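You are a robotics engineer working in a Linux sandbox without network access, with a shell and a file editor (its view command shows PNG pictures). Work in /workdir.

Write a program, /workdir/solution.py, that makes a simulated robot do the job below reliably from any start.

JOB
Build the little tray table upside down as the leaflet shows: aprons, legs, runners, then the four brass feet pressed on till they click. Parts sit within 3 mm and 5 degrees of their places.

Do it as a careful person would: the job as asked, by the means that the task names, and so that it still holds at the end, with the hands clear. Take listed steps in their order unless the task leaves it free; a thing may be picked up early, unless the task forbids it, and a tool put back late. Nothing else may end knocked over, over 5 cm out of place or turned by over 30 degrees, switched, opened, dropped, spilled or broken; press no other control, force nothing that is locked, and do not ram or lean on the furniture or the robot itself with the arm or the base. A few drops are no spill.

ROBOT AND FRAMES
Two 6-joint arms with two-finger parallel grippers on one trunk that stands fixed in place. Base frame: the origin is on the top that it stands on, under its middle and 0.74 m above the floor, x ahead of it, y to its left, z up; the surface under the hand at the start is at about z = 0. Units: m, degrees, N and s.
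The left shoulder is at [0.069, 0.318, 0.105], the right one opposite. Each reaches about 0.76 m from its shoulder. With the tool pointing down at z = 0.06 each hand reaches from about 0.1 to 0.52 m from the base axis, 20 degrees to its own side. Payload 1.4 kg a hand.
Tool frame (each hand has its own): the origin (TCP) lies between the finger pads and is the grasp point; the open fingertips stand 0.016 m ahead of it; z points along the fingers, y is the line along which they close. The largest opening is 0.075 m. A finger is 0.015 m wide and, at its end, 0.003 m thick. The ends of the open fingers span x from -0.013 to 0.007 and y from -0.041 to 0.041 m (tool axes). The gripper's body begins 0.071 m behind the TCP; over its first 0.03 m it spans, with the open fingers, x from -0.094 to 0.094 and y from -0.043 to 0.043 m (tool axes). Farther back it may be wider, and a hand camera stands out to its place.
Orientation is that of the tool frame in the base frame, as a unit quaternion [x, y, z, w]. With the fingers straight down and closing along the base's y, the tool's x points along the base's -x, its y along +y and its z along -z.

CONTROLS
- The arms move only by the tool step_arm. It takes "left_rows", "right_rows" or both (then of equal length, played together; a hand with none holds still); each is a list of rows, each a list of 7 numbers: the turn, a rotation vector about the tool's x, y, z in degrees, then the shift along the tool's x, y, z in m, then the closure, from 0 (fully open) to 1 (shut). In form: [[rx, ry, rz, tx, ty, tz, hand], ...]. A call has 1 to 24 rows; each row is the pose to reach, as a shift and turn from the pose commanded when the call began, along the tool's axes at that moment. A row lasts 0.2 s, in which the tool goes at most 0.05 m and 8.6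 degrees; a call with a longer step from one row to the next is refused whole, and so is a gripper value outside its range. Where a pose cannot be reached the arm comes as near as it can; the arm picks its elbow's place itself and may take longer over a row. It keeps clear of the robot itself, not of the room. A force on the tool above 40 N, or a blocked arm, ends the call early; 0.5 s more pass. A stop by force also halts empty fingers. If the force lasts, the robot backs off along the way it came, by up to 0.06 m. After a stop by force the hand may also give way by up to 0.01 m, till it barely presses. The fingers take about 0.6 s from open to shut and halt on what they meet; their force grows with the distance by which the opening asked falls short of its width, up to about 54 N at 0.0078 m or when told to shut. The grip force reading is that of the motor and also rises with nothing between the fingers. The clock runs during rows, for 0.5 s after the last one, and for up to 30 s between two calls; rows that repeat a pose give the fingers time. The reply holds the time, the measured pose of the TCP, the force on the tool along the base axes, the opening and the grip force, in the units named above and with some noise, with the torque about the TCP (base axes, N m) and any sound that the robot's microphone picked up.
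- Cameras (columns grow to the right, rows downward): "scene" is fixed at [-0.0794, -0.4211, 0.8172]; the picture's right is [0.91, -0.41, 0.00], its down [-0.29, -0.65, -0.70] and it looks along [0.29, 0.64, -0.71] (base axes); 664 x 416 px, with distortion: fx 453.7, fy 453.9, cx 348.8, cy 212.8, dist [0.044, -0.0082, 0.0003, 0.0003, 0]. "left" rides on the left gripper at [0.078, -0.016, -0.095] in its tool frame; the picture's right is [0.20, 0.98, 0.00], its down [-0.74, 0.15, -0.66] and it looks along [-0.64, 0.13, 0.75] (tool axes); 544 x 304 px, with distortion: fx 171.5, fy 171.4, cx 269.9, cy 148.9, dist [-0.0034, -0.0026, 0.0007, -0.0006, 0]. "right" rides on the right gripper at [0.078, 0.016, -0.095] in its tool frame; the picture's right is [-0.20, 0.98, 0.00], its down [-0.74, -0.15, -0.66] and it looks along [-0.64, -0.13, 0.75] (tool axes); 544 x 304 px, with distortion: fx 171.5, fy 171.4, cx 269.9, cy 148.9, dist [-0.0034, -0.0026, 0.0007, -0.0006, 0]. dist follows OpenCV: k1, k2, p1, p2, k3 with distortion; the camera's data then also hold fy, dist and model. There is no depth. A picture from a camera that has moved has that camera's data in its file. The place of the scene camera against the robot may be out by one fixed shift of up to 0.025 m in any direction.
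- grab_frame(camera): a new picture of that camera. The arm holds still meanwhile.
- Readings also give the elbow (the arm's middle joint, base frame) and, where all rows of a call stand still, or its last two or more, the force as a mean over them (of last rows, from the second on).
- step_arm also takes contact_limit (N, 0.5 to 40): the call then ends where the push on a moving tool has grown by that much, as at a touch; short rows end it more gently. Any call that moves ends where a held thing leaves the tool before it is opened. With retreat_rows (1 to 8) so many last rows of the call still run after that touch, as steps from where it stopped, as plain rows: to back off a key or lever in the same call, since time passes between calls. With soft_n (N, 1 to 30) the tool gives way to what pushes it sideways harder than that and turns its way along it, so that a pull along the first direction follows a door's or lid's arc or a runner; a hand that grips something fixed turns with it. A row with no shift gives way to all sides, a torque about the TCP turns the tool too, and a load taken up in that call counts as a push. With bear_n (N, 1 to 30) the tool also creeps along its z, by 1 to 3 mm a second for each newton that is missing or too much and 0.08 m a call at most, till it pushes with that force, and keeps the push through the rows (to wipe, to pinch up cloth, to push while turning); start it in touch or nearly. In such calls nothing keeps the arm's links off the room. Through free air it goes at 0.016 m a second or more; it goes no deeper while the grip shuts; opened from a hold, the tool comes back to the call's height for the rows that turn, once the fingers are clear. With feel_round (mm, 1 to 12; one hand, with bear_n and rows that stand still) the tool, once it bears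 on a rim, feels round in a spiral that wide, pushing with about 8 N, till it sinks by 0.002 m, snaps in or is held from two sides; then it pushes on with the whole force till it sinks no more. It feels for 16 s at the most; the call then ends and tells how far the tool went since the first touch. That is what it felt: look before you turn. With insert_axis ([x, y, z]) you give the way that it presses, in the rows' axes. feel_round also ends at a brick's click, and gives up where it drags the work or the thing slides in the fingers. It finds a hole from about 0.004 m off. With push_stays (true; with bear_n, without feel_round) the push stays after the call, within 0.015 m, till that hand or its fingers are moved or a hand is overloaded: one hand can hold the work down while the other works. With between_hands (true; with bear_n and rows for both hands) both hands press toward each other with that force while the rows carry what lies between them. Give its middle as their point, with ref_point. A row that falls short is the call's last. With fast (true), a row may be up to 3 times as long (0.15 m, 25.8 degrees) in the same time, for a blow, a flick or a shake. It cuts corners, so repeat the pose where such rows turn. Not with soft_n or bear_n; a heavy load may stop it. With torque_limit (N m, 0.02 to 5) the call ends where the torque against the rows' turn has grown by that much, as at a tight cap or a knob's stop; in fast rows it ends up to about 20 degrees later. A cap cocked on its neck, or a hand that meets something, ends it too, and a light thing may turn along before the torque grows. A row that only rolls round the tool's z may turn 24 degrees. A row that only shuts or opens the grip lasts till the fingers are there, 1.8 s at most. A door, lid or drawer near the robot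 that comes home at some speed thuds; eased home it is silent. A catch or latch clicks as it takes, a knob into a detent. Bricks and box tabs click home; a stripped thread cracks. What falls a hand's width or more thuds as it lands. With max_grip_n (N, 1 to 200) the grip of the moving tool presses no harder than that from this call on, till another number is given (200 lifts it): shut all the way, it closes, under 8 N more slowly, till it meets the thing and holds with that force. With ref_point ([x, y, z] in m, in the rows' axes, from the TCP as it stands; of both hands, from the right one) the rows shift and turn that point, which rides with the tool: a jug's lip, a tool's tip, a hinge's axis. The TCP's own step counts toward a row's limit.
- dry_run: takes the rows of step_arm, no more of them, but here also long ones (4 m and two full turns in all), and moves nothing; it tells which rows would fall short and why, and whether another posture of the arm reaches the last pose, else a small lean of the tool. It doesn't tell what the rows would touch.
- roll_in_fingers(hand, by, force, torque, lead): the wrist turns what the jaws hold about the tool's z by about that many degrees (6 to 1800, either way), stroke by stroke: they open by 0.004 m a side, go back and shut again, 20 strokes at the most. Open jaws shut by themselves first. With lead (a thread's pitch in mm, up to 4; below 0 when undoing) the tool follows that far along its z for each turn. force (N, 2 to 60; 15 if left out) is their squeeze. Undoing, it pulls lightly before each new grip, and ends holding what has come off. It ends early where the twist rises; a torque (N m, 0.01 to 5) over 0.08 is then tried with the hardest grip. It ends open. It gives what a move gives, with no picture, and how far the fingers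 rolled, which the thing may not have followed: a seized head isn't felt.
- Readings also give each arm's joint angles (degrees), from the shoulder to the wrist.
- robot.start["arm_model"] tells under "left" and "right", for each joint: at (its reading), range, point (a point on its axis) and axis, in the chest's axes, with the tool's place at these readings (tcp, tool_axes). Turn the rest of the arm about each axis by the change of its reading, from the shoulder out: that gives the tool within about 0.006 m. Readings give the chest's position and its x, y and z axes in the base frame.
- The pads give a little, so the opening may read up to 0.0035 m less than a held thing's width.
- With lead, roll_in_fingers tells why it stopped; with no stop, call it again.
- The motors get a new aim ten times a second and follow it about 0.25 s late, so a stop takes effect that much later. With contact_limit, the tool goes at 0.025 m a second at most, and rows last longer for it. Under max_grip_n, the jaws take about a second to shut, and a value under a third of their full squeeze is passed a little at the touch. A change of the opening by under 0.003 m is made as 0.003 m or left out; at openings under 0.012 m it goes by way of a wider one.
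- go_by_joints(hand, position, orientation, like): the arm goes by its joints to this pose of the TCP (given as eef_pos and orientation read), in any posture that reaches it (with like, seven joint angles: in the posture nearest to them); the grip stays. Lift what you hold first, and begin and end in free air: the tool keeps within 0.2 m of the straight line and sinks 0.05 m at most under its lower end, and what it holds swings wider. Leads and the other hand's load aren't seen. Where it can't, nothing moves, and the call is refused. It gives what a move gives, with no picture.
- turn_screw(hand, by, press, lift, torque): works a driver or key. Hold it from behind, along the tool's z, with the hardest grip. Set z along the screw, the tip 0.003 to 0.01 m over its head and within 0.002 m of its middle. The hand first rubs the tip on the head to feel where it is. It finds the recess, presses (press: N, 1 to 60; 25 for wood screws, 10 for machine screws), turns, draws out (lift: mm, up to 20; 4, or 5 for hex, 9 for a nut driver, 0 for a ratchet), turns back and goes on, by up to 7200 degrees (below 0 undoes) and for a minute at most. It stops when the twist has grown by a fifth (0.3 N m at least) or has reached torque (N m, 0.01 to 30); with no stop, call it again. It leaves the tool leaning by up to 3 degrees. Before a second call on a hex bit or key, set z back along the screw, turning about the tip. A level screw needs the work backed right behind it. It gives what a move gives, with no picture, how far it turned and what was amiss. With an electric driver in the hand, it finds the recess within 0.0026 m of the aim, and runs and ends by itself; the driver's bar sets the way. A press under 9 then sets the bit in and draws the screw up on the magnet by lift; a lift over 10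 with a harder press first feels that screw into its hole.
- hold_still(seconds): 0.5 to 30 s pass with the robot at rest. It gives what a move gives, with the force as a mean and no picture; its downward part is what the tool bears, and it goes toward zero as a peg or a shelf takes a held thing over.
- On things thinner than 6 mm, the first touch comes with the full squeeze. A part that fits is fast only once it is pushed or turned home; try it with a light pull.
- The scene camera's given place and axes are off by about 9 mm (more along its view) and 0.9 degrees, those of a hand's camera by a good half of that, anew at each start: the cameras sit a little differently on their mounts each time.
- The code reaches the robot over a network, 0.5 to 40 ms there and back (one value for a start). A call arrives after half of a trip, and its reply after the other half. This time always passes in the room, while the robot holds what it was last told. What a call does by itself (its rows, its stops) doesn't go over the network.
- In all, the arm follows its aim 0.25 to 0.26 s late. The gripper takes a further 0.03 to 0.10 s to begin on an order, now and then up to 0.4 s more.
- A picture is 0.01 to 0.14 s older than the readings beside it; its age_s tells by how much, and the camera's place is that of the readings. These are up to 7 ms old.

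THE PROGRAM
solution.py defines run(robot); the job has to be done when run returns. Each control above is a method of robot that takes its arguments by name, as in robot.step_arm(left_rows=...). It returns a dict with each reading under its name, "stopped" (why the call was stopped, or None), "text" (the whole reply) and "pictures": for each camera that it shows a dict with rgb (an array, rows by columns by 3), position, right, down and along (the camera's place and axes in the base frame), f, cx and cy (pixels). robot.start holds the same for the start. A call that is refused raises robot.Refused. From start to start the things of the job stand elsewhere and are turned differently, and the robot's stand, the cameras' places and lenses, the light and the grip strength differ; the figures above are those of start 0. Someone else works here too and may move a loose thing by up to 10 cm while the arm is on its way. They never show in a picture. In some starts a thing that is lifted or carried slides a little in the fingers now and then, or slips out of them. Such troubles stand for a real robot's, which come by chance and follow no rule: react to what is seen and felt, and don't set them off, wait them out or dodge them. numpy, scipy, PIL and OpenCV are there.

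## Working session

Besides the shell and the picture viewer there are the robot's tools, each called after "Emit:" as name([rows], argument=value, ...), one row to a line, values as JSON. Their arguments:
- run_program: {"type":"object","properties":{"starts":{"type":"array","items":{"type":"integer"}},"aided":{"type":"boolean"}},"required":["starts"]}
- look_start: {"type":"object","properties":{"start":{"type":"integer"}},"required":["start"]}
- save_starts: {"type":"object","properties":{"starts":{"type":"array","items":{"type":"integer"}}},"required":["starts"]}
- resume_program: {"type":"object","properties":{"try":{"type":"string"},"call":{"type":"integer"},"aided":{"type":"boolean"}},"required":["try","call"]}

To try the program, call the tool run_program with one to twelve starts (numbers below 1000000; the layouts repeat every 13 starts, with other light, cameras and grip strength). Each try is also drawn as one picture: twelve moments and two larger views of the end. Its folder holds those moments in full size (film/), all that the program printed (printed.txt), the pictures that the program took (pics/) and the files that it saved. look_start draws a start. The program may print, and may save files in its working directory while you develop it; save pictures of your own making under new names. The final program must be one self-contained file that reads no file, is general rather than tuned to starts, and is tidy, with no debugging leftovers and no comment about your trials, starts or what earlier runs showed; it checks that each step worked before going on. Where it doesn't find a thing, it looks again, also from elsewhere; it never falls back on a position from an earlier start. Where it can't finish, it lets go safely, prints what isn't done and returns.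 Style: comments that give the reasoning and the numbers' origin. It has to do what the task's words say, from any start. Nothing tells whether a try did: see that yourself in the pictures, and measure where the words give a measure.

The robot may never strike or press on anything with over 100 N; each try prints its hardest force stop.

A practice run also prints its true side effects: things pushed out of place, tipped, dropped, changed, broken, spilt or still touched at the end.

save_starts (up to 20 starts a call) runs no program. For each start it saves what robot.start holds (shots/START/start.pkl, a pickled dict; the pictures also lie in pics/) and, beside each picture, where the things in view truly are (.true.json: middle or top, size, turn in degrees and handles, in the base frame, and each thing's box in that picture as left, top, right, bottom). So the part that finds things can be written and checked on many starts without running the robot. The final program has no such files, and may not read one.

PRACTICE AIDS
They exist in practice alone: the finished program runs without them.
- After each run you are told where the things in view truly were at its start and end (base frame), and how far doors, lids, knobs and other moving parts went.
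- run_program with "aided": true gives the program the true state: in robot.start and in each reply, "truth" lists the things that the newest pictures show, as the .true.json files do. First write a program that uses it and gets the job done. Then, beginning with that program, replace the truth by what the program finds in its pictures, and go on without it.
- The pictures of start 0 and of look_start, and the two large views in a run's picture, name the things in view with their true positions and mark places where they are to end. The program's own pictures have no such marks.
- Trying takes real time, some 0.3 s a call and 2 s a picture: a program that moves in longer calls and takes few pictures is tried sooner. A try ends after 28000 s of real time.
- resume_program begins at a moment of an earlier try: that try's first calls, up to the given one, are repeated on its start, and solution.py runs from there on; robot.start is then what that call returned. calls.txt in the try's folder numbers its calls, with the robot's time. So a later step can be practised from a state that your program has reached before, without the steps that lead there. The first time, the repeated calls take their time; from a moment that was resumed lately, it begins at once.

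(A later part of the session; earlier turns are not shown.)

```bash
cd /workdir && cat src/f_*.py src/g_*.py
```

```text
# -------------------------------------------------------------------------------- finding things

def silhouette(view, boxes):
    """The pixels that these boxes (base frame) cover in a view."""
    covered, into, nearest = np.zeros_like(view.open), inv(view.arm.camera(view.q)[0]), 0.02
    for pose, half in boxes:
        corners = carry(into @ pose, grid((1, -1), (1, -1), (1, -1)) * half)
        ahead, behind = corners[corners[:, 2] > nearest], corners[corners[:, 2] <= nearest, None]
        cuts = behind + (ahead - behind) * (nearest - behind[..., 2:]) / (ahead - behind)[..., 2:]
        if len(ahead):
            pixels = view.project(np.vstack([ahead, *cuts]))
            cv2.fillConvexPoly(covered, cv2.convexHull((pixels * 16).astype(np.int32)), 1, shift=4)
    return covered > 0


def bench_colour(views):
    """The median colour of the work area in these views, most of which is bare bench and trays."""
    points, colours = grid(np.arange(0.08, 0.46, 0.01), np.arange(-0.55, 0.55, 0.01), (0,)), []
    for view in views:
        seen = carry(inv(view.arm.camera(view.q)[0]), points)
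        pixels = view.project(seen)
        colours.append(view.colours(pixels[None])[0, view.shows(pixels) & (seen[:, 2] > 0.03)])
    return np.median(chroma(np.vstack(colours)), 0)


def fallen(thing):
    """Whether a part is tipped by over 40 degrees.  A runner is the same either way up."""
    up = thing.pose[Z, Z]
    return (abs(up) if thing.shape is RUNNER else up) < np.cos(40 * DEG)


def evidence(view, things, shape, lying=False):
    """How much each pixel speaks for a shape, and which pixels count.

    Those don't that these things of the same tint cover, or the leaflet with its drawings.
    """
    tint, alike = view.tints[..., shape.tint], [thing for thing in things if thing.shape.tint in (shape.tint, PAPER)]
    for top in [thing for thing in alike if thing.shape is TOP and lying]:
        tint = np.where(silhouette(view, top.boxes()), view.roughness, tint)
        alike.remove(top)
    return np.float32(tint), (view.open > 0) & ~silhouette(view, [box for thing in alike for box in thing.boxes()])


def tint_cover(view, thing, others=()):
    """The sum of the evidence over the thing's silhouette, and the number of those pixels."""
    tint, counted = evidence(view, others, thing.shape, fallen(thing))
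    inside = silhouette(view, thing.boxes()) & counted
    return np.array([tint[inside].sum(), inside.sum()])


class Search:
    """How a shape is looked for: the heights of the layers, its turns, and the doubt left about its pose."""

    def __init__(self, heights, yaws, degrees, millimetres, least_share=0.35):
        self.heights, self.yaws = heights, np.array(yaws) * DEG
        self.cov, self.least_share = spread(degrees, millimetres), least_share


# All stands on the bench or in a tray, but a runner may lie askew on a tray's rim.
# Brass mirrors its surroundings, so only a small share of a foot shows its tint.
HALF_TURN = range(0, 180, 4)
SEARCHES = {
    TOP: Search((0.018,), HALF_TURN, (0, 0, 4), (12, 12, 0.1)),
    LEAFLET: Search((0.005,), range(-130, -49, 4), (0, 0, 3), (12, 12, 0.1), 0.1),
    BASKET: Search((0.02,), range(0, 90, 10), 1, 1),
    LEG_TRAY: Search((0.013,), range(-135, -44, 2), (0, 0, 0.7), (2, 2, 0.5), 0.1),
    APRON_TRAY: Search((0.013,), range(-135, -44, 2), (0, 0, 0.7), (2, 2, 0.5), 0.1),
    LONG_APRON: Search((0.022,), HALF_TURN, (0.3, 0.3, 2), (7, 5, 1)),
    SHORT_APRON: Search((0.022,), HALF_TURN, (0.3, 0.3, 3), (7, 5, 1)),
    RUNNER: Search((0.018,), HALF_TURN, (12, 3, 2), (6, 5, 7)),
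    LEG: Search((0.03, 0.06, 0.09), (0,), (0.3, 0.3, 12), (7, 7, 1)),
    FOOT: Search((0.012,), (0,), (0.5, 0.5, 0), (5, 5, 1), 0.08)}
KNOWN_TURN = spread((0.3, 0.3, 1.2), (4, 4, 2.5))

# Fallen parts: the half length and half width of what shows from above, and the turns to start from.
APRON_ROLLS = turn(X, np.array([30, 60, 90, 120, -30, -60, -90, -120]) * DEG)
FALLS = {LONG_APRON: ((0.1, 0.014), APRON_ROLLS), SHORT_APRON: ((0.058, 0.014), APRON_ROLLS),
         RUNNER: ((0.088, 0.01), turn(X, np.arange(0, 180, 45) * DEG)),
         LEG: ((0.055, 0.011), [turn(Y, way * DEG) @ turn(Z, roll * DEG) for way, roll in grid((90, -90), range(0, 180, 45))])}
ANY_WAY = spread((15, 8, 4), (8, 6, 8))         # how far such a start may be off, with x along the part


class Trial:
    """A guess at a thing, fitted to a survey's views, but not yet believed."""

    def __init__(self, survey, shape, pose, cov=None, hinted=False):
        self.shape, self.hinted, self.cov = shape, hinted, SEARCHES[shape].cov if cov is None else cov
        with survey.scene.tentatively():
            thing = survey.scene.add(shape, pose, self.cov)
            self.quality = survey.measure(thing) if len(shape.sharp) else 1.0
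            self.pose = thing.pose

    def score(self, survey):
        """Tint over root area is a matched filter: greatest for the true shape, whatever the contrast."""
        tint, area = survey.cover(Thing(self.shape, self.pose))
        self.share = tint / area
        if tint < SEARCHES[self.shape].least_share * area or not (self.hinted or survey.vacant(self.shape, self.pose)):
            return 0.0
        return (1.2 if self.hinted else 1) * self.quality * tint / np.sqrt(area)


def clearness(trial):
    return trial.quality


class Survey:
    """Finds things in a set of views.

    The views are laid over each other as seen from above; what stands at the height of such a layer
    is sharp in it.  The likely spots are then tried by fitting the shape in the nearest views.
    """

    CELL = 2 * MM
    POINTS = (grid(range(320), range(-460, 460), (0,)) * CELL).reshape(320, -1, 3).astype(np.float32)

    def __init__(self, scene, views):
        self.scene, self.views = scene, views

    def layer(self, height, picture):
        """The mean over the views of picture(view), near and steep views counting most."""
        total, weights = 0.0, 0.02
        for view in self.views:
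            camera = view.arm.camera(view.q)[0]
            seen = carry((inv(camera) @ shift(z=height)).astype(np.float32), self.POINTS)
            pixels = view.project(seen).astype(np.float32)
            weight = view.shows(pixels) * (seen[..., 2] > 0.03) * (camera[Z, 3] - height) * 0.09 / norm(seen) ** 3
            total = total + weight * cv2.remap(picture(view), pixels, None, cv2.INTER_LINEAR)
            weights = weights + weight
        return (total / weights).astype(np.float32)

    def cover(self, thing):
        others = [other for other in self.scene.things if other is not thing]
        return sum(tint_cover(view, thing, others) for view in self.views) + (0, 20)

    def likely(self, shape, count, lying=False):
        """The poses at which the shape's footprint is most filled with its tint, and the ground round it least."""
        def tint(view):
            return np.multiply(*evidence(view, self.scene.things, shape, lying))

        search, boxes = SEARCHES[shape], Boxes(shape.boxes if shape.tint == RIM else shape.boxes[:1])
        if lying:
            search, boxes = Search((0.025,), HALF_TURN, 0, 0), Boxes([(shift(), (*FALLS[shape][0], 0))])
        layer = np.min([self.layer(height, tint) for height in search.heights], 0)
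        half = (np.abs(boxes.into[:, None, :3, 3]) + boxes.half).max((0, 1))[:2]
        margin = 0.012 + 0.1 * half[Y]
        side = np.arange(-(cells := int((norm(half) + margin) / self.CELL)), cells + 1) * self.CELL
        best, yaws, poses = np.zeros_like(layer), np.zeros_like(layer), []
        for yaw in search.yaws:
            beyond = np.abs(carry(boxes.into @ turn(Z, -yaw), grid(side, side, (0,)))) - boxes.half
            beyond = np.maximum(beyond[..., X], beyond[..., Y]).min(0).reshape(len(side), -1)
            inside, around = beyond <= 0, (beyond > 0.3 * margin) & (beyond < margin)
            answer = cv2.filter2D(layer, -1, inside / inside.sum() - around / around.sum(), borderType=cv2.BORDER_CONSTANT)
            yaws[answer > best], best = yaw, np.maximum(answer, best)
        while len(poses) < count and best.max() > 0.2 * search.least_share:
            at = np.unravel_index(best.argmax(), best.shape)
            pose = shift(*self.POINTS[at]) @ turn(Z, yaws[at])
            best[(np.abs(carry(inv(pose), self.POINTS))[..., :2] < half + margin).all(-1)] = 0
            if shape.tint in PART_TINTS and shape is not TOP:
                pose[Z, 3] = self.scene.ground(pose) + 0.006 * (shape is RUNNER)
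            if lying or self.vacant(shape, pose, 0.004):
                poses.append(pose)
        return poses

    def vacant(self, shape, pose, depth=0.0):
        """Whether the shape's core could stand there, at most so deep in a known thing other than a tray."""
        boxes = Boxes([box for thing in self.scene.things if thing.shape.tint != RIM for box in thing.boxes()])
        return boxes.distance(carry(pose, shape_balls(shape)[:, :3])).min(initial=1) > 0.002 - depth

    def outline(self, view, thing):
        return Outline(view, thing.shape, self.scene.expect(view, thing)[0], self.scene.hiders(view, thing))

    def best_views(self, thing, count):
        def sight(view):
            return len(self.outline(view, thing)) / (norm(self.scene.expect(view, thing)[0][:3, 3]) + 0.1) ** 2

        return sorted(self.views, key=sight, reverse=True)[:count]

    def measure(self, thing):
        """Fit the thing in the views that show it best.  Gives the mean quality of the fits."""
        # The top is large and sharp: it is what the arms' errors are learned from.
        count, quality = (10, 0.6) if thing.shape is TOP else (4, 0.25)
        fits = []
        for view in self.best_views(thing, count):
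            self.scene.begin(view)
            fits.append(self.scene.observe(view, thing, quality=quality))
        return np.average([fit.quality * fit.good for fit in fits], weights=[fit.points + 1 for fit in fits])

    def fallen_trials(self, shape, spot):
        """A fallen part may rest on anything.  One view would leave that open, so five are searched at once."""
        rng, trials = np.random.default_rng(0), []
        for height, way in itertools.product((0.012, 0.03), FALLS[shape][1]):
            thing, into = Thing(shape, spot @ shift(z=height) @ way @ inv(shape.middle)), adjoint(shape.middle @ inv(way))
            views, cov = self.best_views(thing, 5), into @ ANY_WAY @ into.T
            for share in (1, 0.3, 0.1):
                outlines = [self.outline(view, thing) for view in views]
                if sum(map(len, outlines)) > Fit.FEWEST_POINTS:
                    thing.correct(search([outline for outline in outlines if len(outline)], np.zeros(6), share * cov, rng))
            trials.append(Trial(self, shape, thing.pose, 0.05 * cov))
        return trials

    def best_trial(self, shape, pose):
        trial = Trial(self, shape, pose)
        if shape is LEG:        # first the turn of the square block, then which way its slot runs
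            trial = max(trial, *(Trial(self, shape, pose @ turn(Z, yaw * DEG)) for yaw in (30, 60)), key=clearness)
            trial = max(trial, Trial(self, shape, trial.pose @ turn(Z, np.pi / 2)), key=clearness)
        return trial

    def accept(self, shape, pose, cov):
        thing = self.scene.add(shape, pose, cov)
        if shape.tint in (*PART_TINTS, RIM):
            self.measure(thing)
        return thing

    def find(self, wanted, hints=()):
        """Add so many things of each shape to the scene, the clearest first.  The hints are tried too.

        Each thing found takes its pixels out of the search, which lets fainter ones stand out in the next round.
        """
        wanted, found = dict(wanted), []
        trials = [Trial(self, hint.shape, hint.pose, KNOWN_TURN, hinted=True) for hint in hints if wanted.get(hint.shape)]
        for least_quality in (0.48, 0.3):
            trials += [self.best_trial(shape, pose) for shape, count in wanted.items() if count
                       for pose in self.likely(shape, 2 * count + 1)]
            while True:
                scores = {trial: trial.score(self) for trial in trials
                          if wanted[trial.shape] and trial.quality > least_quality}
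                best = max(scores, key=scores.get, default=None)
                if not scores.get(best):
                    break
                note("found", best.shape.name, best.pose[:3, 3] / MM, best.quality, best.share, scores[best], best.hinted)
                found.append(self.accept(best.shape, best.pose, best.cov))
                wanted[best.shape] -= 1
        return found

    def square_up(self, legs):
        """Legs in a row straddle the rail, so their slots run along the row."""
        for count in range(len(legs), 2, -1):
            for row in itertools.combinations(legs, count):
                spots = np.array([leg.pose[:2, 3] for leg in row])
                _, (_, across), ((x, y), _) = np.linalg.svd(spots - spots.mean(0), full_matrices=False)
                if across < 0.005:
                    for leg in row:
                        self.scene.remove(leg)
                        self.accept(LEG, shift(*leg.pose[:3, 3]) @ turn(Z, np.arctan2(y, x)), KNOWN_TURN)
                    return
# ------------------------------------------------------------------------------------ planning

TILTS = np.arange(-25, 31, 5) * DEG     # forward, the camera sinks; backward, the fingers' backs do
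TIP_HALF = 0.006                        # half the width of a fingertip


class Kind:
    """How the parts of one shape are held and where they go.

    places are poses in the top's frame; entry is how far above its place a part first meets the
    work.  grasps holds tool poses in the part's frame, a row for each turn that leaves the part
    looking the same.  The best grasp is the first of offsets, which leaves the near end in sight,
    and the first of holds: the fingertips' height on the part and their gap to it while open (mm),
    their lean to the side (degrees), and what it costs to use that hold.
    """

    def __init__(self, shape, places, entry, thickness, holds, offsets=(0,), headings=(0,), turns=2):
        self.shape, self.places, self.entry, self.thickness = shape, places, entry, thickness
        half = shape.boxes[0][1]
        self.corners = grid((half[X], -half[X]), (half[Y], -half[Y]), (0,))
        self.turns = turn(Z, np.arange(turns) * 2 * np.pi / turns)
        hold, offset, heading, tilt = grid(range(len(holds)), offsets, np.multiply(headings, DEG), TILTS).T
        height, gap, lean, cost = (np.array(holds)[hold.astype(int)] * (MM, MM, DEG, 1)).T
        if shape is LEG:        # the pads' middle goes between the two beads of the shaft
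            grasps = shift(z=height + FINGERTIP) @ tool_pose(heading, tilt)
        else:                   # the lower corner of the fingertips stays at that height
            grasps = (shift(-offset, 0, height + TIP_HALF * np.abs(np.sin(tilt)))
                      @ turn(X, lean) @ tool_pose(heading, tilt) @ shift(z=-FINGERTIP))
        self.grasps, self.openings = self.turns[:, None] @ grasps, thickness + 2 * gap
        self.dislike = (((tilt + 5 * DEG) / (30 * DEG)) ** 2 + np.abs(offset - offsets[0]) / 0.02
                        + 0.7 * np.sin(heading) ** 2 + cost)


def kinds():
    """The leaflet's steps in their order."""
    floor, across = TOP_HEIGHT - GROOVE_DEPTH, turn(Z, np.pi / 2)
    sides, (x, y) = np.array([1, -1]), grid((LEG_X, -LEG_X), (LEG_Y, -LEG_Y)).T
    runner_level, peg = floor + LEG_SHOULDER, LEG_HEIGHT - LEG_SHOULDER
    # Aprons stand only 14 mm apart in the top, and the rack's ribs reach 10 mm up their sides.
    apron_holds = [(12.5, 4, 0, 0), (17, 4, 0, 5)]
    return [
        Kind(LONG_APRON, shift(0, sides * LEG_Y, floor), GROOVE_DEPTH, 0.008, apron_holds, (0.042, 0.06, 0.02)),
        Kind(SHORT_APRON, shift(sides * SHORT_APRON_X, 0, floor) @ across, GROOVE_DEPTH, 0.008, apron_holds,
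             (0, 0.02, 0.036, -0.02)),
        Kind(LEG, shift(x, y, floor), APRON_HEIGHT, 0.018, [(57.5, 6, 0, 0)], headings=range(0, 180, 15)),
        Kind(RUNNER, shift(sides * LEG_X, 0, runner_level) @ across, peg, 0.024,
             [(2, 6, 0, 0), (6, 3.5, 0, 3), (5.5, 6, 16, 9), (5.5, 6, -16, 9)], (0.016, 0.035, -0.01, 0.055, -0.035)),
        Kind(FOOT, shift(x, y, runner_level + RUNNER_HEIGHT), peg - RUNNER_HEIGHT, 0.018, [(2.5, 6, 0, 0), (3.5, 2.5, 0, 2.5)], turns=24)]


def strain(arm, tools, lift, widths, obstacles):
    """The cost of working at these tool poses and lift above them: endless if out of reach or blocked."""
    both = np.stack([tools, shift(z=lift) @ tools])
    room, cost = arm.room(both).min(0), np.full(tools.shape[:-2], np.inf)
    reached = np.argwhere(room > 0)
    for first in range(0, len(reached), 48):        # in lots, to spare memory
        lot = tuple(reached[first:first + 48].T)
        aims = solve(arm.base(), both[(slice(None), *lot)]) - arm.errors[arm.OFFSET]
        balls = arm.balls(aims, np.broadcast_to(widths, cost.shape)[lot], load=False)
        balls[..., 3] *= np.where(balls[..., 3] > 0.02, 1.2, 1)      # the bulk is less well known than the tips
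        gaps = clearance(obstacles.near(balls, 0.015), balls).min(1)
        tight = np.where(gaps > 0, 3 * np.exp(-np.abs(gaps) / 0.003) + 4 * np.exp(-np.abs(gaps) / 0.001), np.inf)
        cost[lot] = tight.sum(0) + 3 * np.exp(-room[lot] / (3 * DEG))
    return cost


class Move:
    """Which arm takes which part with which grasp, and where to: a place in the top, or a spot on the bench."""

    def __init__(self, cost, arm, part, grasp, opening, goal, final, last_tool):
        self.cost, self.arm, self.part, self.grasp, self.opening = cost, arm, part, grasp, opening
        self.goal, self.final = goal, final
        self.tools = [last_tool] if arm.held else [part.pose @ grasp, last_tool]
```

```bash
cd /workdir && sed -n 1,290p src/h_*.py
```

```text
# ------------------------------------------------------------------------------------- the job

NUDGE = spread((0, 0, 3), (3, 3, 0))                # a part on the bench that isn't quite where it was seen
TOP_NUDGE = spread((0, 0, 1), (2, 2, 0))
SLIDE = spread((0, 2.5, 0), (1.5, 0, 3))            # a part in the pads: mostly down, and about the line of closing
LEAN = spread((0.25, 0.25, 0), (0.2, 0.2, 0))       # a leg has play in its pocket: about 0.5 mm at the peg
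HOVER = 0.003
TALLEST = 0.125                                     # a leg on its rail; the hands stay above it while they search

# Rings of viewpoints round each arm's base: radii to try, the tool's tilt and spin, and the swings.
INNER_RINGS = (((0.17,), 12, 30, range(75, -76, -50)), ((0.29,), 16, 30, range(-62, 76, 33)))
OUTER_RING = (((0.4, 0.36, 0.32), 8, 85, range(-45, 56, 25)),)


class Lost(Trouble):
    """A thing isn't where it was."""


class Job:
    def __init__(self, robot):
        self.robot, self.rng, self.kinds = robot, np.random.default_rng(0), kinds()
        self.arms = [Arm(robot, side) for side in SIDES]
        self.arms[0].other, self.arms[1].other = self.arms[::-1]
        self.scene, self.top = Scene(self.arms), None
        self.surveys = self.setbacks = 0
        self.stale, self.regrasp = True, False      # whether a new survey is due, and a new grasp
        self.failures = np.zeros((0, 4, 4))         # poses of the tool at which a step has failed

    # What is where

    @property
    def held(self):
        return self.arms[0].held or self.arms[1].held

    def parts(self, shape, parent):
        return [thing for thing in self.scene.things if thing.shape is shape and thing.parent is parent]

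    def kind_of(self, part):
        return next(kind for kind in self.kinds if kind.shape is part.shape)

    def free_places(self, kind):
        taken = [part.local[:3, 3] for part in self.parts(kind.shape, self.top)] if self.top else []
        return [place for place in kind.places if all(norm(place[:3, 3] - spot) > 0.02 for spot in taken)]

    def obstacles(self, *skip):
        """The bench, the pole and the arms' feet, and all things but these."""
        boxes = [(shift(z=-1), (2, 2, 1)), (shift(), (0.025, 0.025, 1)), (shift(), (0.05, 0.05, 0.08))]
        boxes += [(arm.base() @ shift(z=-0.05), (0.04, 0.04, 0.07)) for arm in self.arms]
        return boxes + [box for thing in self.scene.things if thing not in skip for box in thing.boxes()]

    def surroundings(self, arm, floor):
        """What a travelling arm keeps away from: also the other arm, and all below the floor's height."""
        other = arm.other
        boxes = [(shift(*ball[:3]), [0.9 * ball[3]] * 3) for ball in other.balls(other.q) if ball[3] > 0.02]
        return Boxes(boxes + self.obstacles(arm.held) + [(shift(), (2, 2, floor))])

    # Getting about

    def travel(self, arm, aim, floor=0.04):
        """Go round everything to a joint aim; the usual floor clears the trays' rims and racks."""
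        arm.resync()
        arm.lag, arm.lag_looks = np.zeros(6), 0
        arm.glide(arm.route(aim, self.surroundings(arm, floor), self.rng))

    def travel_to_first(self, arm, aims, floor=0.04):
        """Go to the first of these joint aims that is in range and well clear.  Tells whether there was one."""
        aims = np.array(aims)
        gaps = clearance(self.surroundings(arm, floor), arm.balls(aims)).min(0)
        usable = aims[(arm.slacks(aims).min(-1) > -0.5 * DEG) & (gaps > 0.015)]
        if len(usable):
            self.travel(arm, usable[0], floor)
        return len(usable) > 0

    def park(self, arm):
        aim = np.array([90 * SIDES[arm.side], -5, 80, 80, 0, 0]) * DEG
        if np.abs(arm.aim - aim).max() > 2 * DEG:
            self.travel(arm, aim, floor=0.075)

    def rise(self, arm, height):
        """Straight up, as far as that is in range without leaning, then on up."""
        goal, path = shift(z=height) @ arm.pose, straight(arm.pose, shift(z=height) @ arm.pose, 10)
        upright = path[np.cumprod(arm.room(path) > -DEG) > 0]
        if 0 < len(upright) < len(path):
            arm.go(upright[-1])
        arm.go(goal if len(upright) == len(path) else arm.leaning(goal))

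    # Looking

    def view(self, arm):
        view = View(self.robot.grab_frame(camera=arm.side)["pictures"][arm.side], arm, arm.width)
        arm.q = view.q
        return view

    def look(self, arm, measure_held=False, may_slide=True):
        """Take a picture and measure the top in it, and whether the held part has slid.

        The held part always looks the same, so measuring it again and again would only pile up
        the errors of its model.
        """
        view = self.view(arm)
        view.mask_gripper()
        self.scene.begin(view)
        view.top_fit = self.scene.observe(view, self.top, TOP_NUDGE, quality=0.45)
        if arm.held:
            into = adjoint(inv(arm.held.local) @ self.pads(arm))
            fit = self.scene.observe(view, arm.held, into @ SLIDE @ into.T if may_slide else None, only_moves=not measure_held)
            note("SLID", fit.change * SC, fit.quality) if fit.good and np.any(fit.extra) else None
        return view

    def pads(self, arm):
        """The tool frame, turned about the line of closing till its z runs along the held part's."""
        x, _, z, _ = arm.held.local[:, Z]
        return turn(Y, np.arctan2(x, z))

    def look_from_aside(self, arm, part, tool):
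        """Look from behind this pose of the tool and turned aside, which shows what a view along the part hides."""
        middle, aims = shift(*part.pose[:3, 3]), []
        for back in (0.06, 0.09, 0.13):
            both = [middle @ turn(Z, angle * DEG) @ inv(middle) @ tool @ shift(z=-back) for angle in (45, -45)]
            aims += sorted((arm.joints_for(arm.leaning(pose)) for pose in both), key=lambda aim: abs(aim[5]))
        self.travel_to_first(arm, aims)
        return self.look(arm)

    def check(self, view, part, move=NUDGE):
        """Measure a part in a view.  Raises Lost if neither its edges nor its colour are there."""
        fit = self.scene.observe(view, part, move, quality=0.3)
        tint, area = tint_cover(view, part)
        note("check", part.shape.name, fit.points, fit.quality, fit.good, tint / (area + 1), area)
        seen = tint >= SEARCHES[part.shape].least_share * area
        if area > 60 and not (seen or fit.good and fit.quality > 0.5):
            raise Lost(f"a {part.shape.name} isn't where it was")
        return fit

    # Finding everything

    def wake(self):
        """Get both hands up, and measure how each camera sits by the look of its open fingers."""
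        for arm in self.arms:
            self.rise(arm, 0.05)
            arm.glide([arm.raised(arm.q[0])])
            self.travel(arm, arm.raised(SIDES[arm.side] * 70 * DEG), TALLEST)
            self.scene.observe(self.view(arm), Thing(fingers_shape(FULL_WIDTH), np.eye(4), arm))

    def look_round(self, rings):
        """Views from rings round both arms; each survey after the first takes them from other places."""
        views = []
        self.surveys += rings is INNER_RINGS
        for arm in self.arms:
            side, sign = SIDES[arm.side], -(-1) ** self.surveys * (1 if rings is INNER_RINGS else -1)
            self.park(arm.other)
            if not arm.held:
                arm.grip(0.004)         # shut fingers hide less
            for radii, tilt, spin, swings in rings:
                for swing in np.array(swings) + self.rng.uniform(-15, 15) * (self.surveys > 1):
                    ring = arm_base(arm.side) @ turn(Z, side * swing * DEG) @ shift(radii, 0, 0.135 if arm.held else 0.075)
                    aims, sign = solve(arm.base(), ring @ tool_pose(0, tilt * DEG)), -sign
                    aims[:, 3] = np.minimum(aims[:, 3], HIGHEST[3] - 2 * DEG)
                    aims[:, 4:] = sign * side * np.array([8, -spin]) * DEG
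                    if self.travel_to_first(arm, aims, TALLEST):
                        views.append(self.view(arm))
                        views[-1].mask_gripper()
                        if arm.held:
                            views[-1].open[silhouette(views[-1], arm.held.boxes())] = 0
            self.park(arm)
            if arm.bench_colour is None:
                arm.bench_colour = bench_colour([view for view in views if view.arm is arm])
        return views

    def find_top(self, survey):
        """Find the top anew.  If it has been moved, what is already set in it moves along."""
        def measure_at(pose):
            if pose is not old:
                self.top.local = min(pose, pose @ turn(Z, np.pi), key=lambda T: norm(twist(inv(old) @ T)[:3]))
            self.scene.filter.loosen(self.top, TOP_NUDGE if pose is old else SEARCHES[TOP].cov)
            return survey.measure(self.top)

        def quality_at(pose):
            with self.scene.tentatively():
                return measure_at(pose) + 0.1 * (pose is old)

        if self.top is None:
            self.top, = survey.find({TOP: 1}) or [None]
            if self.top is None:
                raise Lost("the top is nowhere to be seen")
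        else:
            old = self.top.local
            with self.scene.tentatively():
                self.top.local = shift(z=-1)        # out of the way of the search
                poses = survey.likely(TOP, 1)
            measure_at(max([old, *poses], key=quality_at))

    def take_stock(self):
        """Look the whole bench over and find all that is loose on it afresh."""
        def lacking(kind):
            return len(kind.places) - sum(thing.shape is kind.shape for thing in self.scene.things)

        survey = Survey(self.scene, self.look_round(INNER_RINGS))
        hints = [thing for thing in self.scene.things if thing.parent is None and thing is not self.top]
        for thing in hints:
            self.scene.remove(thing)
        self.find_top(survey)
        survey.find({LEAFLET: 1, BASKET: 1}, hints)
        survey.views += self.look_round(OUTER_RING)         # this one comes near the leaflet
        survey.find({LEG_TRAY: 1, APRON_TRAY: 1}, hints)
        # A part that slipped from the fingers over its place may have fallen in.
        kind = self.next_kind()
        hints += [Thing(kind.shape, self.top.pose @ place) for place in self.free_places(kind) if self.setbacks]
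        # Glare hides colours, so a fitted part counts as knocked out only if it turns up elsewhere.
        faint = [part for part in self.scene.things if part.parent is self.top and part.shape is not FOOT
                 and np.divide(*survey.cover(part)) < 0.15]
        for tint in PART_TINTS:
            survey.find({kind.shape: lacking(kind) + sum(part.shape is kind.shape for part in faint)
                         for kind in self.kinds if kind.shape.tint == tint}, hints)
        for part in faint:
            if lacking(self.kind_of(part)) < 0:
                self.scene.remove(part)
        survey.square_up([leg for leg in self.parts(LEG, None) if leg.pose[Z, 3] < 0.008])
        for part in self.parts(kind.shape, None):
            if kind.shape is not FOOT and self.seat(kind, part) is not None:
                self.scene.attach(part, self.top)
        self.stale = False

    # Choosing the next move

    def next_kind(self):
        """The first of the leaflet's steps that isn't done."""
        return next((kind for kind in self.kinds if self.free_places(kind)), None)

    def choose(self, kind):
        """The easiest move for a part of this kind that the robot accepts."""
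        while True:
            move = self.easiest(kind)
            if move.cost == np.inf:
                raise Trouble(f"no {kind.shape.name} can be brought to its place")
            if all(move.arm.accepts(tool) for tool in move.tools):
                return move

    def easiest(self, kind):
        """A move into the table, or, if that is much harder, to a spot on the bench for a new grasp."""
        def costs(arm, pose, lift, skip=None, held=False):
            tools, widths = (pose @ grasps, kind.openings[0]) if held else (pose @ kind.grasps, kind.openings)
            cost = strain(arm, tools, lift, widths, Boxes(self.obstacles(skip, self.held)))
            # What has failed once isn't tried again in much the same way: within 1 cm and 20 degrees.
            apart = np.abs((tools[..., None, :3, :] - self.failures[:, :3]) / (0.3, 0.3, 0.3, 0.01)).max((-1, -2))
            return cost + (0 if held and self.held else kind.dislike) + 4 * (apart < 1).sum(-1)

        def best(puts, frame, final):
            for (arm, part), take in takes.items():
                for goal, put in puts[arm]:
                    k = (take.min(0) + put.min(0)).argmin()
                    first, last = take[:, k].argmin(), put[:, k].argmin()
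                    yield Move(take[first, k] + put[last, k], arm, part, grasps[first, k], kind.openings[k],
                               goal @ kind.turns[last], final, frame @ goal @ grasps[last, k])

        def into_table(arm, held):
            return [(place, costs(arm, self.top.pose @ place, kind.entry + HOVER, held=held))
                    for place in self.free_places(kind)]

        if self.held:
            grasps, takes = kind.turns[:, None] @ inv(self.held.local), {(self.held.parent, self.held): np.zeros((1, 1))}
        else:
            # A foot that stands on a peg without having clicked comes first.
            loose = self.parts(kind.shape, None)
            loose = [part for part in loose if self.seat(kind, part) is not None] or loose
            grasps, takes = kind.grasps, {(arm, part): costs(arm, part.pose, 0.022, part) for arm in self.arms for part in loose}
        if not takes:
            raise Lost(f"no {kind.shape.name} is in sight")
        arms = {arm for arm, _ in takes}
        moves = list(best({arm: into_table(arm, bool(self.held)) for arm in arms}, self.top.pose, True))
        for move in moves:
            move.cost += 50 * self.regrasp
        if min(move.cost for move in moves) > 8:
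            puts, stops = {arm: into_table(arm, False) for arm in self.arms}, {arm: [] for arm in arms}
            for spot in self.spots(kind):
                there = {arm: costs(arm, spot, 0.022) for arm in self.arms}
                onward = min((there[arm].min(0) + put.min(0)).min() for arm in self.arms for _, put in puts[arm])
                for arm in arms:
                    stops[arm].append((spot, (costs(arm, spot, 0.022, held=True) if self.held else there[arm]) + onward + 2))
            moves += best(stops, np.eye(4), False)
        return min(moves, key=lambda move: move.cost)

    def spots(self, kind, count=16):
        """Clear spots between the arms, on the bench or in a tray."""
        x, y, yaw = grid(np.arange(0.1, 0.4, 0.02), np.arange(-0.2, 0.21, 0.04), (0, 90 * DEG)).T
        poses = shift(x, y) @ turn(Z, yaw)
        poses[:, Z, 3] = self.scene.ground(poses)
        gaps = clearance(Boxes(self.obstacles(self.held)[1:]), placed(poses, shape_balls(kind.shape))).min(0)
        order = np.argsort(np.hypot(x - 0.15, y) - 4 * np.minimum(gaps, 0.03))
        return poses[order][(gaps[order] > 0.01) & (poses[order, Z, 3] < TOP_HEIGHT)][:count]
```

```bash
cd /workdir && sed -n 291,600p src/h_*.py
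```

```text
    # Picking

    def approach(self, arm, part, grasp, height):
        """Measure a part from aside and from above, and line the tool up at that height over a grasp."""
        self.park(arm.other)
        self.scene.filter.loosen(part, spread((0, 0, 0.7), (2, 2, 1.5)))
        self.check(self.look_from_aside(arm, part, part.pose @ grasp), part)
        self.travel(arm, arm.joints_for(arm.leaning(shift(z=0.08 if part.shape is LEG else 0.05) @ part.pose @ grasp)))
        for _ in range(3):
            arm.go(arm.leaning(shift(z=height) @ part.pose @ grasp), settle=True)
            self.check(self.look(arm), part)
            arm.learn_lag()
            miss = (arm.pose - arm.leaning(shift(z=height) @ part.pose @ grasp))[:2, 3]
            note("over part", miss / MM)
            if norm(miss) < 0.003:
                break

    def pick(self, kind, move):
        arm, part = move.arm, move.part
        arm.grip(move.opening)
        self.approach(arm, part, move.grasp, 0.032)
        for _ in range(2):
            arm.go(part.pose @ move.grasp, settle=True)
            self.scene.observe(self.look(arm), part, NUDGE, quality=0.3)
            miss = (arm.pose - part.pose @ move.grasp)[:3, 3]
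            note("at part", miss / MM)
            if miss[Z] > 0.004:
                raise Trouble(f"something is in the fingers' way at a {kind.shape.name}")
            arm.learn_lag()
            if norm(miss) < 0.0012:
                break
        self.close_on(arm, kind, part, move.grasp)
        self.rise(arm, 0.04)
        self.look(arm, measure_held=True, may_slide=part.shape is not FOOT)

    def close_on(self, arm, kind, part, grasp):
        """The pads centre the part and square it up; a round one keeps its turn."""
        self.scene.attach(part, arm)        # from the first touch on it goes along with the hand
        arm.held, self.regrasp = part, abs(grasp[Z, Y]) > 0.1       # a hold by the corners is only for moving it
        arm.grip(0)
        if abs(arm.width - kind.thickness + 0.001) > 0.003:     # the pads give by about 1 mm
            self.let_go(arm, kind)
            raise Lost(f"the fingers missed a {kind.shape.name}")
        pads, kept = self.pads(arm), np.diag([0, 1, part.shape in (LEG, FOOT), 1, 0, 1])
        into = adjoint(inv(part.local) @ pads)
        part.local = pads @ delta(kept @ twist(inv(pads) @ part.local @ grasp @ pads)) @ inv(grasp @ pads)
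        self.scene.attach(part, arm, into @ kept @ np.linalg.inv(into),
                          into @ spread((0.4, 0.15, 0.45), (0.3, 0.4, 0.3)) @ into.T)

    # Putting in

    def offset(self, part, place):
        """The part's pose as seen from its place."""
        return inv(self.top.pose @ place) @ part.pose

    def corner_offsets(self, kind, part, place):
        return carry(self.offset(part, place), kind.corners) - kind.corners

    def seat(self, kind, part):
        """The free place at which a part sits within what the job allows, if there is one."""
        for place, like in itertools.product(self.free_places(kind), kind.turns):
            corners = self.corner_offsets(kind, part, place @ like)
            change = twist(self.offset(part, place @ like))
            # A foot stands up to 3 mm higher till it is pressed.
            if norm(change[:3]) < 8 * DEG and norm(change[3:5]) < 0.003 and np.abs(corners[:, Z]).max() < 0.0045:
                return place
        return None

    def over(self, arm, place, height):
        return self.top.pose @ place @ shift(z=height) @ inv(arm.held.local)

    def sight_place(self, arm, kind, place, **how):
        """Look at a place.  Gives it as it truly is: for runners and feet, moved along with the legs' pegs."""
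        view = self.look(arm, **how)
        if view.top_fit.points > 40 and view.top_fit.quality < 0.28:      # in glare 0.45, at a wrong place under 0.2
            raise Lost("the top isn't where it was")
        leans = []
        for leg in self.parts(LEG, self.top) if kind.shape in (RUNNER, FOOT) else ():
            if (np.abs((inv(place) @ leg.local)[:2, 3]) < kind.corners[0, :2]).all():
                self.scene.filter.loosen(leg, LEAN)
                self.scene.observe(view, leg, 16 * LEAN)
                peg = (leg.local @ shift(z=LEG_HEIGHT))[:2, 3]
                leans.append(np.clip(peg - np.sign(peg) * (LEG_X, LEG_Y), -0.004, 0.004))
                note("peg", leans[-1] / MM)
        return shift(*np.mean(leans or [(0, 0)], 0)) @ place

    def shake_through(self, arm, kind, place, heights, sway=0.0):
        """Go through these heights with a shake, swaying and twisting by so much.  Gives the height reached."""
        k = np.arange(len(heights))
        sways = shift(sway * np.cos(k), sway * np.sin(k)) @ turn(Z, sway / kind.corners[0, X] * np.sin(0.7 * k))
        aims = np.array([arm.joints_for(self.over(arm, place @ T, height)) for T, height in zip(sways, heights)])
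        aims += arm.shake(aims[0]) * 1.5 * (-1.0) ** k[:, None]
        arm.play(np.vstack([aims, arm.joints_for(self.over(arm, place, heights[-1]))]))
        note("lowered", twist(self.offset(arm.held, place)) * SC)
        return self.offset(arm.held, place)[Z, 3]

    def work_in(self, arm, kind, goal):
        """Line the held part up by sight and ease it down.  Gives the place as it was last seen.

        If it sticks, it is tried on a widening spiral, and turned either way by its play.
        """
        part, foot = arm.held, kind.shape is FOOT
        self.travel(arm, arm.joints_for(arm.leaning(self.over(arm, goal, kind.entry + 0.025))))
        # Little of a held foot shows, and that mirrors all round it: only if it sticks is a slide believed.
        place = self.sight_place(arm, kind, goal, measure_held=kind.shape.tint == LIGHT_WOOD, may_slide=not foot)
        level = kind.entry
        for attempt, play in enumerate((0, 0, 1, -1, 0, 1, -1, 2, -2, 0)):
            radius, may_slide = 0.0009 * np.sqrt(max(attempt - 1, 0)), not foot or attempt > 1
            aside = (shift(radius * np.cos(2.4 * attempt), radius * np.sin(2.4 * attempt))
                     @ turn(Z, play * 0.0006 / kind.corners[0, X]))
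            for _ in range(3):
                arm.go(self.over(arm, place @ aside, level + HOVER), settle=True)
                place = self.sight_place(arm, kind, goal, may_slide=may_slide)
                arm.learn_lag()
                note("seen", attempt, twist(self.offset(part, place @ aside)) * SC)
                if norm(self.corner_offsets(kind, part, place @ aside)[:, :2]).max() < 0.0012:
                    break
            heights = np.linspace(level + HOVER, level - 0.005, 12)
            if self.shake_through(arm, kind, place @ aside, heights, 0.0007 * (attempt > 0)) < level - 0.002:
                self.shake_through(arm, kind, place, np.linspace(level - 0.005, 0 if foot else -0.004, 6 + int(level / 0.003)))
            self.look(arm, may_slide=may_slide)
            corners = self.corner_offsets(kind, part, place)
            height, astray = corners[:, Z].max(), norm(corners[:, :2].mean(0))
            note("down", twist(self.offset(part, place)) * SC, height / MM)
            # A foot stands up to 2.5 mm high on its peg, and over 5 mm on the peg's edge.
            if height < (0.004 if foot else 0.0035) and astray < 0.0025 + 0.0003 * attempt:
                return place
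            level = GROOVE_DEPTH if kind.shape is LEG and height < 0.02 else kind.entry
            self.shake_through(arm, kind, place, np.linspace(min(height, level), level + HOVER, 6))
        raise Trouble(f"a {kind.shape.name} won't go in")

    def insert(self, kind, move):
        arm, part = move.arm, move.part
        self.park(arm.other)
        arm.snapped = False
        place = self.work_in(arm, kind, move.goal)
        if kind.shape is FOOT:
            # Once pressed it may stick fast enough to lift the leg, so it is let go whatever happens.
            self.press_home(arm, part, place, self.over(arm, place, -0.001))
            self.let_go(arm, kind)
        else:
            self.let_go(arm, kind)
            self.check(self.look_from_aside(arm, part, move.tools[-1]), part, spread(2, 3))
            note("released", twist(self.offset(part, place)) * SC, self.seat(kind, part) is not None)
        self.tick_off(arm, kind, part, place)

    def press_foot(self, kind, move):
        """A foot that stands on its peg but hasn't clicked is pressed home with the shut fingertips."""
        arm, part, place = move.arm, move.part, self.seat(kind, move.part)
        touch = shift(z=FOOT_HEIGHT - (move.grasp @ shift(z=FINGERTIP))[Z, 3]) @ move.grasp
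        arm.grip(0.003)
        arm.snapped = False
        self.approach(arm, part, touch, 0.008)
        arm.go(part.pose @ touch, 0.002)
        self.press_home(arm, part, place, part.pose @ touch)
        arm.glide([arm.q])
        self.rise(arm, 0.03)
        self.tick_off(arm, kind, part, place)

    def press_home(self, arm, part, place, tool):
        """Press a foot ever harder till it clicks; that takes 12 to 26 N, and the robot stops at 40.

        The legs stand loose and tip over at 1 cm, so the aim is moved against any lean.
        """
        point, aside = (self.top.pose @ place)[:3, 3], np.zeros(2)
        for newtons in (10, 14, 18, 22, 26, 30, 33):
            with contextlib.suppress(Trouble):
                arm.press(shift(*aside) @ tool, point, newtons)
            lean = (carry(arm.pose @ inv(tool), point[None])[0] - point)[:2]
            note("press", newtons, lean / MM, (arm.pose - tool)[Z, 3] / MM, arm.reply[arm.side + "_ft_force"], arm.snapped)
            if arm.snapped or norm(lean) > 0.005:
                break
            aside -= 0.7 * lean

    def tick_off(self, arm, kind, part, place):
        """Count a part as fitted if it is seen to be seated or, for a foot, was heard to click."""
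        if not (arm.snapped if kind.shape is FOOT else self.seat(kind, part) is not None):
            raise Trouble(f"a {kind.shape.name} isn't seated")
        self.scene.attach(part, self.top)
        if kind.shape is FOOT:
            part.local = place
        self.setbacks = 0

    def put_down(self, kind, move):
        arm, part = move.arm, move.part
        self.park(arm.other)
        self.travel(arm, arm.joints_for(arm.leaning(shift(z=0.04) @ move.goal @ inv(part.local))))
        self.look(arm, may_slide=part.shape is not FOOT)
        for height, stride in ((0.006, 0.005), (-0.003, 0.002)):
            arm.go(shift(z=height) @ move.goal @ inv(part.local), stride, settle=height < 0)
            note("put", twist(inv(move.goal) @ part.pose) * SC)
            if (part.pose - move.goal)[Z, 3] > max(height, 0) + 0.006:
                raise Trouble("something is in the way on the bench")
        self.let_go(arm, kind)

    def let_go(self, arm, kind):
        """Take the push off, open, and rise."""
        self.scene.attach(arm.held, None, cov=spread(0.7, 0.7))
        arm.held = None
        arm.glide([arm.q])
        arm.grip(kind.openings[0])
        self.rise(arm, 0.065 if kind.shape is LEG else 0.03)

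    # The whole of it

    def recover(self, trouble):
        """Get the hands clear.  What is still held gets a new grasp, unless it is the top that was missed."""
        self.setbacks += 1
        self.stale = True
        for arm in self.arms:
            if arm.held and arm.width < 0.004:
                self.scene.attach(arm.held, None)
                arm.held = None
            if arm.pose[Z, 3] < 0.2:
                self.rise(arm, 0.05)
        self.regrasp = bool(self.held) and not isinstance(trouble, Lost)
        if self.held and not self.regrasp:
            self.find_top(Survey(self.scene, self.look_round(INNER_RINGS)))

    def step(self, kind):
        move = self.choose(kind)
        note("MOVE", kind.shape.name, move.arm.side, "held" if move.arm.held else "", move.part.pose[:3, 3] / MM, move.goal[:3, 3] / MM, move.final, move.cost, twist(inv(tool_pose(0, 0)) @ move.grasp) * SC, move.opening / MM)
        try:
            if self.held:
                (self.insert if move.final else self.put_down)(kind, move)
            else:
                (self.pick if self.seat(kind, move.part) is None else self.press_foot)(kind, move)
        except Trouble as trouble:
            if not isinstance(trouble, Lost):
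                self.failures = np.concatenate([self.failures, move.tools[:1]])
            raise

    def build(self):
        """Work till the table stands, or till one step has failed five times over."""
        self.wake()
        trouble = None
        for _ in range(80):         # about 30 moves are needed
            try:
                if trouble:
                    self.recover(trouble)
                trouble = None
                if self.stale and not self.held:
                    self.take_stock()
                if self.next_kind() is None:
                    return
                self.step(self.next_kind())
            except (Trouble, self.robot.Refused) as error:
                print("Setback:", error)
                note("SETBACK", error)
                trouble = error
                if self.setbacks >= 5:
                    return

    def finish(self):
        """Set down what is still held, take the hands away, and tell what isn't done."""
        for arm in self.arms:
            with contextlib.suppress(Trouble, self.robot.Refused):
                if arm.pose[Z, 3] < 0.2:
                    self.rise(arm, 0.05)
                if arm.held:
                    kind = self.kind_of(arm.held)
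                    self.regrasp = True
                    move = self.choose(kind)
                    if not move.final:
                        self.put_down(kind, move)
                self.park(arm)
        missing = [f"{len(self.free_places(kind))} x {kind.shape.name}" for kind in self.kinds if self.free_places(kind)]
        print("Not fitted: " + ", ".join(missing) if missing else "The table is built.")


def run(robot):
    job = Job(robot)
    job.build()
    job.finish()
```

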